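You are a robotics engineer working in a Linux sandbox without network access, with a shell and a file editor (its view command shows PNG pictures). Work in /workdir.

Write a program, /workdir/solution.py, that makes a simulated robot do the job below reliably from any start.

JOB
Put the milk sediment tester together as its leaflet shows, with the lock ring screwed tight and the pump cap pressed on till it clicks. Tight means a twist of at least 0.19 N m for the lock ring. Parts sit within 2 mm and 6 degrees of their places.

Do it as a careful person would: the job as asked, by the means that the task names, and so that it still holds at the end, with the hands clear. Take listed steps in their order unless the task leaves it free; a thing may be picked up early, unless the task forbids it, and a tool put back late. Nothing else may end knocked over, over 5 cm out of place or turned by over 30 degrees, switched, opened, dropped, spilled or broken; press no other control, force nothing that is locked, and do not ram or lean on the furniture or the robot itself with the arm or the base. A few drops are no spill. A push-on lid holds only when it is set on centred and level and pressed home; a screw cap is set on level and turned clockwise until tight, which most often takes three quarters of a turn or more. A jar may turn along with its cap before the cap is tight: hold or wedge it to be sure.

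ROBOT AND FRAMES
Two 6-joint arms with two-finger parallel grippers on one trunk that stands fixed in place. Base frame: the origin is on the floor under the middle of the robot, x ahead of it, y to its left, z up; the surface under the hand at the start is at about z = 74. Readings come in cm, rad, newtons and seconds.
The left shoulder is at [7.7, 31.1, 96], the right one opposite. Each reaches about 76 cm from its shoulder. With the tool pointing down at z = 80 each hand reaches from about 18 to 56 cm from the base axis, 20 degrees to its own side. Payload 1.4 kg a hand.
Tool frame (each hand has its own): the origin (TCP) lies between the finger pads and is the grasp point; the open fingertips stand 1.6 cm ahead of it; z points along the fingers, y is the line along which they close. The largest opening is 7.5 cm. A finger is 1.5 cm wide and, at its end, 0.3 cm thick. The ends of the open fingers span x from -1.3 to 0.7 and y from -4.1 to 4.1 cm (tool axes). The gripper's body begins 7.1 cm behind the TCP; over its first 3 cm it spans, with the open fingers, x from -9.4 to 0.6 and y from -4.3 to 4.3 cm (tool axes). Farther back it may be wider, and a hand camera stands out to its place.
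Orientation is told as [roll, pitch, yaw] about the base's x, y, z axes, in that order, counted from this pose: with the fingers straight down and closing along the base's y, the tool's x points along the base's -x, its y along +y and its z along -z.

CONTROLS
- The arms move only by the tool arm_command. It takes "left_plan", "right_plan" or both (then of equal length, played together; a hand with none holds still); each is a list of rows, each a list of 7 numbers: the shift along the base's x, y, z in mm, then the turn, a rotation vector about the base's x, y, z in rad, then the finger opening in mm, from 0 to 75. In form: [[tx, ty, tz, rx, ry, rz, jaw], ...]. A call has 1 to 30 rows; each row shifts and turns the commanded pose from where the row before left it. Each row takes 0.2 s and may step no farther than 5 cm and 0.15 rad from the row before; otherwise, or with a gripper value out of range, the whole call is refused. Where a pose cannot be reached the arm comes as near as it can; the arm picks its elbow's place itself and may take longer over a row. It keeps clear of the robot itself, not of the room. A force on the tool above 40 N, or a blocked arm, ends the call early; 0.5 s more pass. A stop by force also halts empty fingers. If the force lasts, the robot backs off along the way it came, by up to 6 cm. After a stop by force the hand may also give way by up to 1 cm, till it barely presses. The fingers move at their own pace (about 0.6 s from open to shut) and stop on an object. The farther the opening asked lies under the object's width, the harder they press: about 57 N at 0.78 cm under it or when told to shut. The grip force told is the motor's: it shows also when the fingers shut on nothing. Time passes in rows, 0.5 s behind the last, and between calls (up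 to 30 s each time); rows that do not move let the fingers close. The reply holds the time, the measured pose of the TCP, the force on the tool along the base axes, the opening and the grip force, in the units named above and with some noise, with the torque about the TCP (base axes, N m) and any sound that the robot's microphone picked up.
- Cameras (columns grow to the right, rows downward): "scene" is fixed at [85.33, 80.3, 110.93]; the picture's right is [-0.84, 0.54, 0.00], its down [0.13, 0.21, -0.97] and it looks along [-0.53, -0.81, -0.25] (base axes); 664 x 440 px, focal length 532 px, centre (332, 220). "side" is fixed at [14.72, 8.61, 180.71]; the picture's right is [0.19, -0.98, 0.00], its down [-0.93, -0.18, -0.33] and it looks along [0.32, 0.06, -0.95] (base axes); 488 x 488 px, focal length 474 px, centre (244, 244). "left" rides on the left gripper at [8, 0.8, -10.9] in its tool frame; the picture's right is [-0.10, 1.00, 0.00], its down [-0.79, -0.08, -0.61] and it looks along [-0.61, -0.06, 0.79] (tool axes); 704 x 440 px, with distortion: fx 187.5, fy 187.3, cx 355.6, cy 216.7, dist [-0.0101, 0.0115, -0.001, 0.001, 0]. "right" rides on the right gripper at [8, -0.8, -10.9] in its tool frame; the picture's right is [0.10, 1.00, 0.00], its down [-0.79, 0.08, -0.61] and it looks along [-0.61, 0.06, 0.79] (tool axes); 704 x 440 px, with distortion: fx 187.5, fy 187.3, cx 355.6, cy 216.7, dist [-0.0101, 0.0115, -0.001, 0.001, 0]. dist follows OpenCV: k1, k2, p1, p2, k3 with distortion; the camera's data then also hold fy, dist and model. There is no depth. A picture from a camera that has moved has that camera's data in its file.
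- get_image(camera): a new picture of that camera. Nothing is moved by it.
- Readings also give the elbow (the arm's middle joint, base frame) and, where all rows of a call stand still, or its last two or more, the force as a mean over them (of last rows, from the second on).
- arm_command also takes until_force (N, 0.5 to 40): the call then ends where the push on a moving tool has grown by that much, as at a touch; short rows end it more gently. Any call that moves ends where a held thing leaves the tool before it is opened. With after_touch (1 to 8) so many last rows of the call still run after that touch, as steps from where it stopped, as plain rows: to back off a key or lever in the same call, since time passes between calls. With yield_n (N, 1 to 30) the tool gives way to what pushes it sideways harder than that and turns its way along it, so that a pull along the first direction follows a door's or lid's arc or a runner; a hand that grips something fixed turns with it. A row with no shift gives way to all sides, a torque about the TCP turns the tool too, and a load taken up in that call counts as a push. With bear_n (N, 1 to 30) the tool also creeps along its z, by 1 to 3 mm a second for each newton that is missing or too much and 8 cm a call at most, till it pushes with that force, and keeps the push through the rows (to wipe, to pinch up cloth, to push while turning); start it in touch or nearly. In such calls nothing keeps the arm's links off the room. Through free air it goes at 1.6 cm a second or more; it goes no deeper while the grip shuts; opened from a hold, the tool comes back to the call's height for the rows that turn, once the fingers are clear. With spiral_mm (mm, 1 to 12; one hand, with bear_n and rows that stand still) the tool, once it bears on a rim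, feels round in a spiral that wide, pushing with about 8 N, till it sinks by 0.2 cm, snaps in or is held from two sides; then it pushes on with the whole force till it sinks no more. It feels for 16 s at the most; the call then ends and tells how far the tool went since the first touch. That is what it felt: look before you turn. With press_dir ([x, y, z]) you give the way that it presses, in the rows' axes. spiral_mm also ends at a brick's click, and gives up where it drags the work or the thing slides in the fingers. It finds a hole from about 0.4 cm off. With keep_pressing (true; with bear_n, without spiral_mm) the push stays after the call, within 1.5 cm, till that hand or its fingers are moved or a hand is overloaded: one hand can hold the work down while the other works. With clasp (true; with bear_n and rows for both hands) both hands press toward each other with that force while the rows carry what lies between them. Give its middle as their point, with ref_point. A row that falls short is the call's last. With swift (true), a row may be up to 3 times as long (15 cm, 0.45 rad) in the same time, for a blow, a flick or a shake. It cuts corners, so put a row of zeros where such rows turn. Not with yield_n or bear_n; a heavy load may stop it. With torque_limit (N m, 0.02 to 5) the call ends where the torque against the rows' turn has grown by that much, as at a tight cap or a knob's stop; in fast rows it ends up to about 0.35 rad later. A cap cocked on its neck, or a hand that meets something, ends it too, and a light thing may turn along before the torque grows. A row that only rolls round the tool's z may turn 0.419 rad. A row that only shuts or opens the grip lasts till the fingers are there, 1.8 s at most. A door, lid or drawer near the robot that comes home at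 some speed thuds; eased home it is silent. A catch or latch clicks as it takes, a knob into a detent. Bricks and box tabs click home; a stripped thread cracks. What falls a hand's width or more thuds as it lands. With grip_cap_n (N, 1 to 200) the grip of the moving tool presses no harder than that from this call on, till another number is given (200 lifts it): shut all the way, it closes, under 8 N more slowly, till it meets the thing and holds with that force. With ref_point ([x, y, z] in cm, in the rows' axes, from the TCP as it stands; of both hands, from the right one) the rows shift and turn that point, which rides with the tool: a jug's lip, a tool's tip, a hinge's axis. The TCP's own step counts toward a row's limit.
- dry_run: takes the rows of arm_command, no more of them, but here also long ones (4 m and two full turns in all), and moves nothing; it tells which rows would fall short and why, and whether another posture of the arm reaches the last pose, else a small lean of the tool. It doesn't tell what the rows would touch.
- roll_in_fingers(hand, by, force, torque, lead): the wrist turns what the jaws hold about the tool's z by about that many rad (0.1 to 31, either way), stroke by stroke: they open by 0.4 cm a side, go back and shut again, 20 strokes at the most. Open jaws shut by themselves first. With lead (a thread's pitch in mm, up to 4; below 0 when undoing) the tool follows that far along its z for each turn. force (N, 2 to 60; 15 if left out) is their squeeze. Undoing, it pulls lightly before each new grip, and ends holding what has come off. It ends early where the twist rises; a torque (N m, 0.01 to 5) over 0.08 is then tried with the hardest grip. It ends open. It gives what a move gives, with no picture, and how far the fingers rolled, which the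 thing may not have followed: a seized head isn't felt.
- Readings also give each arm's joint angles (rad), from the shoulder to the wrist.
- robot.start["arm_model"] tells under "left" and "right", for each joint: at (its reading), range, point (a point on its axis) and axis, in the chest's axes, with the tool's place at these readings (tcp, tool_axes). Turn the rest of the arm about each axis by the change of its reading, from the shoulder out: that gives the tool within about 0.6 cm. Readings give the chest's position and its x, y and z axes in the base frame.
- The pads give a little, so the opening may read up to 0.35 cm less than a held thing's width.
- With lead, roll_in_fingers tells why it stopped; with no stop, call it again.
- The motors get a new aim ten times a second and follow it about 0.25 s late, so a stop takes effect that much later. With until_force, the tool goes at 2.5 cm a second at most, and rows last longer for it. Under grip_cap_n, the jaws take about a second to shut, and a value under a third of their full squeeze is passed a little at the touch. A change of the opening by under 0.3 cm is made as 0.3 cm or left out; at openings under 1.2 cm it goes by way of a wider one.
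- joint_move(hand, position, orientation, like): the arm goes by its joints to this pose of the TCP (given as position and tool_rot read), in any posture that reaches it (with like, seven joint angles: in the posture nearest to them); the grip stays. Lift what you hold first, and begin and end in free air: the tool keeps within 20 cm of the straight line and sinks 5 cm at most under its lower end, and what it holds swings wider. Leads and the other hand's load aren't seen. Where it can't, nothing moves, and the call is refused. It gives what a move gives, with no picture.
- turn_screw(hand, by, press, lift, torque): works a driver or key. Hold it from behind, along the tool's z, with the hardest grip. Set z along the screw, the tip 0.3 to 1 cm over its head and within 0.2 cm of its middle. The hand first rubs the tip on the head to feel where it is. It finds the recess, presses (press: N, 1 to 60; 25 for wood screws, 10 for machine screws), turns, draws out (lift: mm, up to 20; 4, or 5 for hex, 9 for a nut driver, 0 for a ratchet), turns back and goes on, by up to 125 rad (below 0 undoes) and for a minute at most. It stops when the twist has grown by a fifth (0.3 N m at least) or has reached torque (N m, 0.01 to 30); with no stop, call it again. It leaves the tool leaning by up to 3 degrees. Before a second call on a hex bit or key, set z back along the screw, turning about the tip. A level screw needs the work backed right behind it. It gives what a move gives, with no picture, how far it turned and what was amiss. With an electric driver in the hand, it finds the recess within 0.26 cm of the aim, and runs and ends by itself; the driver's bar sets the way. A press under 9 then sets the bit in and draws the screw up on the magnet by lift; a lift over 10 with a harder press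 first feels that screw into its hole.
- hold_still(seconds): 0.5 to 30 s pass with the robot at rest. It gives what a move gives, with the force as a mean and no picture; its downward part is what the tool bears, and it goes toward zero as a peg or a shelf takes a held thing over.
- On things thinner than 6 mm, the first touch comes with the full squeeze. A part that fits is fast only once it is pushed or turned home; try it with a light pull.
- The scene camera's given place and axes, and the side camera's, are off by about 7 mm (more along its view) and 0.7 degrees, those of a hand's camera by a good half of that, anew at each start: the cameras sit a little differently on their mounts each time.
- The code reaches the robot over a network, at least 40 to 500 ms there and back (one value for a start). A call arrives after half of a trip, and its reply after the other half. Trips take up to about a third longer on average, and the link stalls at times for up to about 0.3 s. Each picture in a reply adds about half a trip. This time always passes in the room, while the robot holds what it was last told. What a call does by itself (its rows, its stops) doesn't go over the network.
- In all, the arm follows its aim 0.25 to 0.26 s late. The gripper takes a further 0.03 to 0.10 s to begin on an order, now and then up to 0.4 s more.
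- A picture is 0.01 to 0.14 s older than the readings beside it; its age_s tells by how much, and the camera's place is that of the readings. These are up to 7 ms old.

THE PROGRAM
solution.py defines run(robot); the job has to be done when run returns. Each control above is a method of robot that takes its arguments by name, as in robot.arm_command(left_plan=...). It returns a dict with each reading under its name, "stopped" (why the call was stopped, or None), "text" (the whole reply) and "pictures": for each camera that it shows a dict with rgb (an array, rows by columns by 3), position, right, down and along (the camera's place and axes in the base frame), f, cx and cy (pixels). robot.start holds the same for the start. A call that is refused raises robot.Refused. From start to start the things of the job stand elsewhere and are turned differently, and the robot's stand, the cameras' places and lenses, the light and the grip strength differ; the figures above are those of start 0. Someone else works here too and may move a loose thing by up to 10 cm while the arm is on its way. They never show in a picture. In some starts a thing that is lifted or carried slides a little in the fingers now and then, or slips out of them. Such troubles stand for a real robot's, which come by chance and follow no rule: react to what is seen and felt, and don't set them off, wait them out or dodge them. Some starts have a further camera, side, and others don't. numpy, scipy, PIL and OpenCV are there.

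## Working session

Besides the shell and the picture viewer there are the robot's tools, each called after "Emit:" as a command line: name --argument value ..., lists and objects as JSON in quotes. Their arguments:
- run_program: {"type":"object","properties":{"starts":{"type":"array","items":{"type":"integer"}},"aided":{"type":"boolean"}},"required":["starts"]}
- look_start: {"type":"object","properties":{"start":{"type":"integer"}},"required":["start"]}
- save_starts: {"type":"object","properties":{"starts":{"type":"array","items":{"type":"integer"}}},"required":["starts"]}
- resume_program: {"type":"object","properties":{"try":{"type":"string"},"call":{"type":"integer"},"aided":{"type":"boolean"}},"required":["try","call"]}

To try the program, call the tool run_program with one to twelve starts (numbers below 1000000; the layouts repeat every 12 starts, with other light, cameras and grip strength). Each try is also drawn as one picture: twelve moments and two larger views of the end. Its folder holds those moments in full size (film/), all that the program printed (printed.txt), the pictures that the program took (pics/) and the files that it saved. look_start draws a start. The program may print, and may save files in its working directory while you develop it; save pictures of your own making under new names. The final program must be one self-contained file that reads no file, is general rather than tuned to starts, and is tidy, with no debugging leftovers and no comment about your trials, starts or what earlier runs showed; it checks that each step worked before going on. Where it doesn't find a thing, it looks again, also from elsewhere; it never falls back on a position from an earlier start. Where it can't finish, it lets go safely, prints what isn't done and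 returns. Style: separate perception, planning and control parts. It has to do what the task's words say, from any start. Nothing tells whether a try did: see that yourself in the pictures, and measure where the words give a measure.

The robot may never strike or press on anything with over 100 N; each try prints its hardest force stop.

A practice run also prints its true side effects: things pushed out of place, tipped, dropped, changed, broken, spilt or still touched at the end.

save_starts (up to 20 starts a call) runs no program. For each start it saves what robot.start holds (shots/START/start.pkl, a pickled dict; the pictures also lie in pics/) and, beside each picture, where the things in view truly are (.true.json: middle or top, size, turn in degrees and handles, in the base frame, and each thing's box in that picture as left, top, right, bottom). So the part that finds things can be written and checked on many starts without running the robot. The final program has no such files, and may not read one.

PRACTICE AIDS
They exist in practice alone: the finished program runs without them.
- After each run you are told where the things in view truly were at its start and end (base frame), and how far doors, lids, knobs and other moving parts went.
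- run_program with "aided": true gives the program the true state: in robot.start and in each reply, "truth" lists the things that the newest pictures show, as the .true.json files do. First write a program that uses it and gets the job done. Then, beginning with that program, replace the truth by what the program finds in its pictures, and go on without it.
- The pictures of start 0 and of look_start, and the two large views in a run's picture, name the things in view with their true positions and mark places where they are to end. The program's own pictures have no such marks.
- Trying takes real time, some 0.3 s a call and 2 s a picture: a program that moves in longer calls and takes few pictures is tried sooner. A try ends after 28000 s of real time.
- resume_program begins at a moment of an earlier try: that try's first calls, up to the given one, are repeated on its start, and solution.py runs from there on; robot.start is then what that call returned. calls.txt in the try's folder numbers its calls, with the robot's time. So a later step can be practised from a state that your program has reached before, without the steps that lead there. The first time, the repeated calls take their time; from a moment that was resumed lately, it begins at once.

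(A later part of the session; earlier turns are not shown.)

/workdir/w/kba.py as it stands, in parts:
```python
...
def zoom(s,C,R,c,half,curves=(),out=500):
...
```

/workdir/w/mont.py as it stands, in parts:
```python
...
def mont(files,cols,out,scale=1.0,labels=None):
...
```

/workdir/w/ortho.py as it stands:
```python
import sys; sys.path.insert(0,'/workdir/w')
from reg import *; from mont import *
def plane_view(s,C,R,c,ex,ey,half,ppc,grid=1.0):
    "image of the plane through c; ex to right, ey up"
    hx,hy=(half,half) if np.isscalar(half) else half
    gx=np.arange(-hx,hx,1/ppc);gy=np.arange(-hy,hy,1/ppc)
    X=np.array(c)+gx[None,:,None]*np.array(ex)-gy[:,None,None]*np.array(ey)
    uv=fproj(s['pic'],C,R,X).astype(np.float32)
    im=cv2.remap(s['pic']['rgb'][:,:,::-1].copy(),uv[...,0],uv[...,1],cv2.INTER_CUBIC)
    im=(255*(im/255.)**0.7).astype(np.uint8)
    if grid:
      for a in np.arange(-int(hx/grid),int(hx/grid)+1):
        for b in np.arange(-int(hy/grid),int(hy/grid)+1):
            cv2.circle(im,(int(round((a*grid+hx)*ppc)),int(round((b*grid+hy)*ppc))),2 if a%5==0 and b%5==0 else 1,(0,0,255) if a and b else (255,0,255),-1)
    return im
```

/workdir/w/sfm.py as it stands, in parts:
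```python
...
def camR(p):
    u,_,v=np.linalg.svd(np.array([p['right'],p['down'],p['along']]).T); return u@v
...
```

Emit:
run_program --starts '[5]' --aided true

```text
start 5: the program ran to its end; ended at 343 s after 211 calls; force stops 0; side effects: none; picture: runs/007_start5/film.png
truly, at the start (base frame, cm): drain insert middle [61.4, -13.3, 75.1], turned 22.0 degrees; sieve disc middle [50.4, 4.3, 76.7], turned -92.0 degrees; seal ring middle [53.7, 13.7, 74.7], turned 133.0 degrees; filter pad middle [42.8, 4.2, 76.4], turned -89.0 degrees; tester barrel middle [54.9, -35.5, 79.0], turned -140.0 degrees; lock ring middle [39.8, -15.3, 76.2], turned 7.0 degrees; pump cap middle [44.7, -28.2, 76.4], turned 99.0 degrees; test sample middle [39.0, 41.0, 78.0], turned -90.0 degrees; test sample middle [39.0, 33.5, 78.0], turned -90.0 degrees; test sample middle [39.0, 48.5, 78.0], turned -90.0 degrees; test sample middle [46.5, 41.0, 78.0], turned -90.0 degrees; test sample middle [46.5, 33.5, 78.0], turned -90.0 degrees; test sample middle [46.5, 48.5, 78.0], turned -90.0 degrees; test sample middle [54.0, 33.5, 78.0], turned -90.0 degrees; test sample middle [54.0, 48.5, 78.0], turned -90.0 degrees; clamp knob middle [46.0, -52.5, 75.1], turned -90.0 degrees
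truly, at the end (base frame, cm): drain insert middle [62.2, -14.1, 75.1], turned 22.0 degrees; sieve disc middle [50.4, 4.3, 76.7], turned -91.0 degrees; seal ring middle [53.6, 13.5, 74.7], turned 134.0 degrees; filter pad middle [43.0, 4.0, 76.4], turned -92.0 degrees; tester barrel middle [55.1, -35.4, 79.0], turned -141.0 degrees; lock ring middle [40.1, -15.2, 76.2], turned 7.0 degrees; pump cap middle [44.7, -28.2, 76.4], turned 99.0 degrees; test sample middle [39.0, 33.5, 78.0], turned -90.0 degrees; test sample middle [46.5, 33.5, 78.0], turned -90.0 degrees; clamp knob middle [46.0, -52.5, 75.1], turned -90.0 degrees; test sample middle [54.0, 33.5, 78.0], turned -90.0 degrees; rubber stopper middle [37.8, -60.5, 75.9], turned -90.0 degrees; rubber stopper middle [43.0, -60.5, 75.9], turned -90.0 degrees; test sample middle [39.0, 41.0, 78.0], turned -90.0 degrees; test sample middle [46.5, 41.0, 78.0], turned -90.0 degrees; rubber stopper middle [48.2, -60.5, 75.9], turned -90.0 degrees
lock ring 5.61 11.9
{'name': 'lock ring', 'centre': [40.0, -15.3, 91.3], 'size': [5.8, 5.8, 4.5], 'yaw': 7.0, 'tilt': 0, 'foot_top_z': [89.1, 93.6]} 5.61
{'name': 'lock ring', 'centre': [40.1, -15.2, 76.2], 'size': [5.8, 5.8, 4.5], 'yaw': 7.0, 'tilt': 0, 'foot_top_z': [74.0, 78.5]}
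unreach [ 61.05 -12.94  91.29] 0.9803735002065169
drain insert 4.42 6.7
{'name': 'drain insert', 'centre': [61.6, -13.3, 87.9], 'size': [4.5, 4.5, 2.3], 'yaw': 22.0, 'tilt': 1, 'foot_top_z': [86.7, 89.1]} 4.42
unreach [42. -2. 95.] 4.95746886967148
unreach [ 61.05 -12.94  92.29] 1.2284715023054777
{'name': 'drain insert', 'centre': [62.2, -14.1, 75.1], 'size': [4.5, 4.5, 2.3], 'yaw': 22.0, 'tilt': 0, 'foot_top_z': [74.0, 76.3]}
tester barrel 3.66 11.8
{'name': 'tester barrel', 'centre': [55.2, -35.4, 94.9], 'size': [4.5, 4.5, 10.0], 'yaw': -141.0, 'tilt': 1, 'foot_top_z': [89.9, 100.0]} 3.66
{'name': 'tester barrel', 'centre': [55.1, -35.4, 79.0], 'size': [4.5, 4.5, 10.0], 'yaw': -141.0, 'tilt': 0, 'foot_top_z': [74.0, 84.0]}
seal ring 4.44 6.5
{'name': 'seal ring', 'centre': [53.8, 13.5, 89.9], 'size': [4.5, 4.5, 1.4], 'yaw': 134.0, 'tilt': 0, 'foot_top_z': [89.2, 90.6]} 4.44
{'name': 'seal ring', 'centre': [53.6, 13.5, 74.7], 'size': [4.5, 4.5, 1.4], 'yaw': 134.0, 'tilt': 0, 'foot_top_z': [74.0, 75.4]}
sieve disc 3.4 3.2
{'name': 'sieve disc', 'centre': [50.6, 4.2, 92.5], 'size': [3.5, 3.5, 1.0], 'yaw': -91.0, 'tilt': 1, 'foot_top_z': [92.0, 93.1]} 3.4
{'name': 'sieve disc', 'centre': [50.4, 4.3, 76.7], 'size': [3.5, 3.5, 1.0], 'yaw': -91.0, 'tilt': 0, 'foot_top_z': [76.2, 77.2]}
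filter pad 3.06 2.5
stopped stopped in row 3 (left hand): the held thing left the tool; the commanded pose is now the measured one
{'name': 'filter pad', 'centre': [43.1, 4.2, 76.4], 'size': [3.4, 3.4, 0.4], 'yaw': -92.0, 'tilt': 0, 'foot_top_z': [76.2, 76.6]} 0.0
{'name': 'filter pad', 'centre': [43.0, 4.0, 76.4], 'size': [3.4, 3.4, 0.4], 'yaw': -92.0, 'tilt': 0, 'foot_top_z': [76.2, 76.6]}
```

```bash
cd /workdir; python3 -c "
import sys; sys.path.insert(0,'w')
from ortho import *
S=pickle.load(open('runs/007_start5/shots.pkl','rb'))
ims=[];lab=[]
for i,s in enumerate(S):
    n=s['tag']
    if n in('lock ring','drain insert','tester barrel','seal ring','sieve disc'):
        t=[t for t in s['truth'] if t['name']==n]
        if not t: continue
        c=np.array(t[0]['centre']);p=s['pic'];im=zoom(s,p['position'],camR(p),c,7 if 'barrel' in n else 4.5,out=400);ims.append((255*(im/255.)**0.65).astype(np.uint8));lab.append(i)
for i,s in enumerate(S):
    if s['tag'] in('filter pad pre','filter pad grip','sieve disc grip','seal ring grip'):
        p=s['pic'];im=zoom(s,p['position'],camR(p),np.array(s['r']['left_position']),4,out=400);ims.append(im);lab.append(s['tag'])
mont(ims,5,'w/a.png',1,lab)
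"
```

```text
(no output)
```

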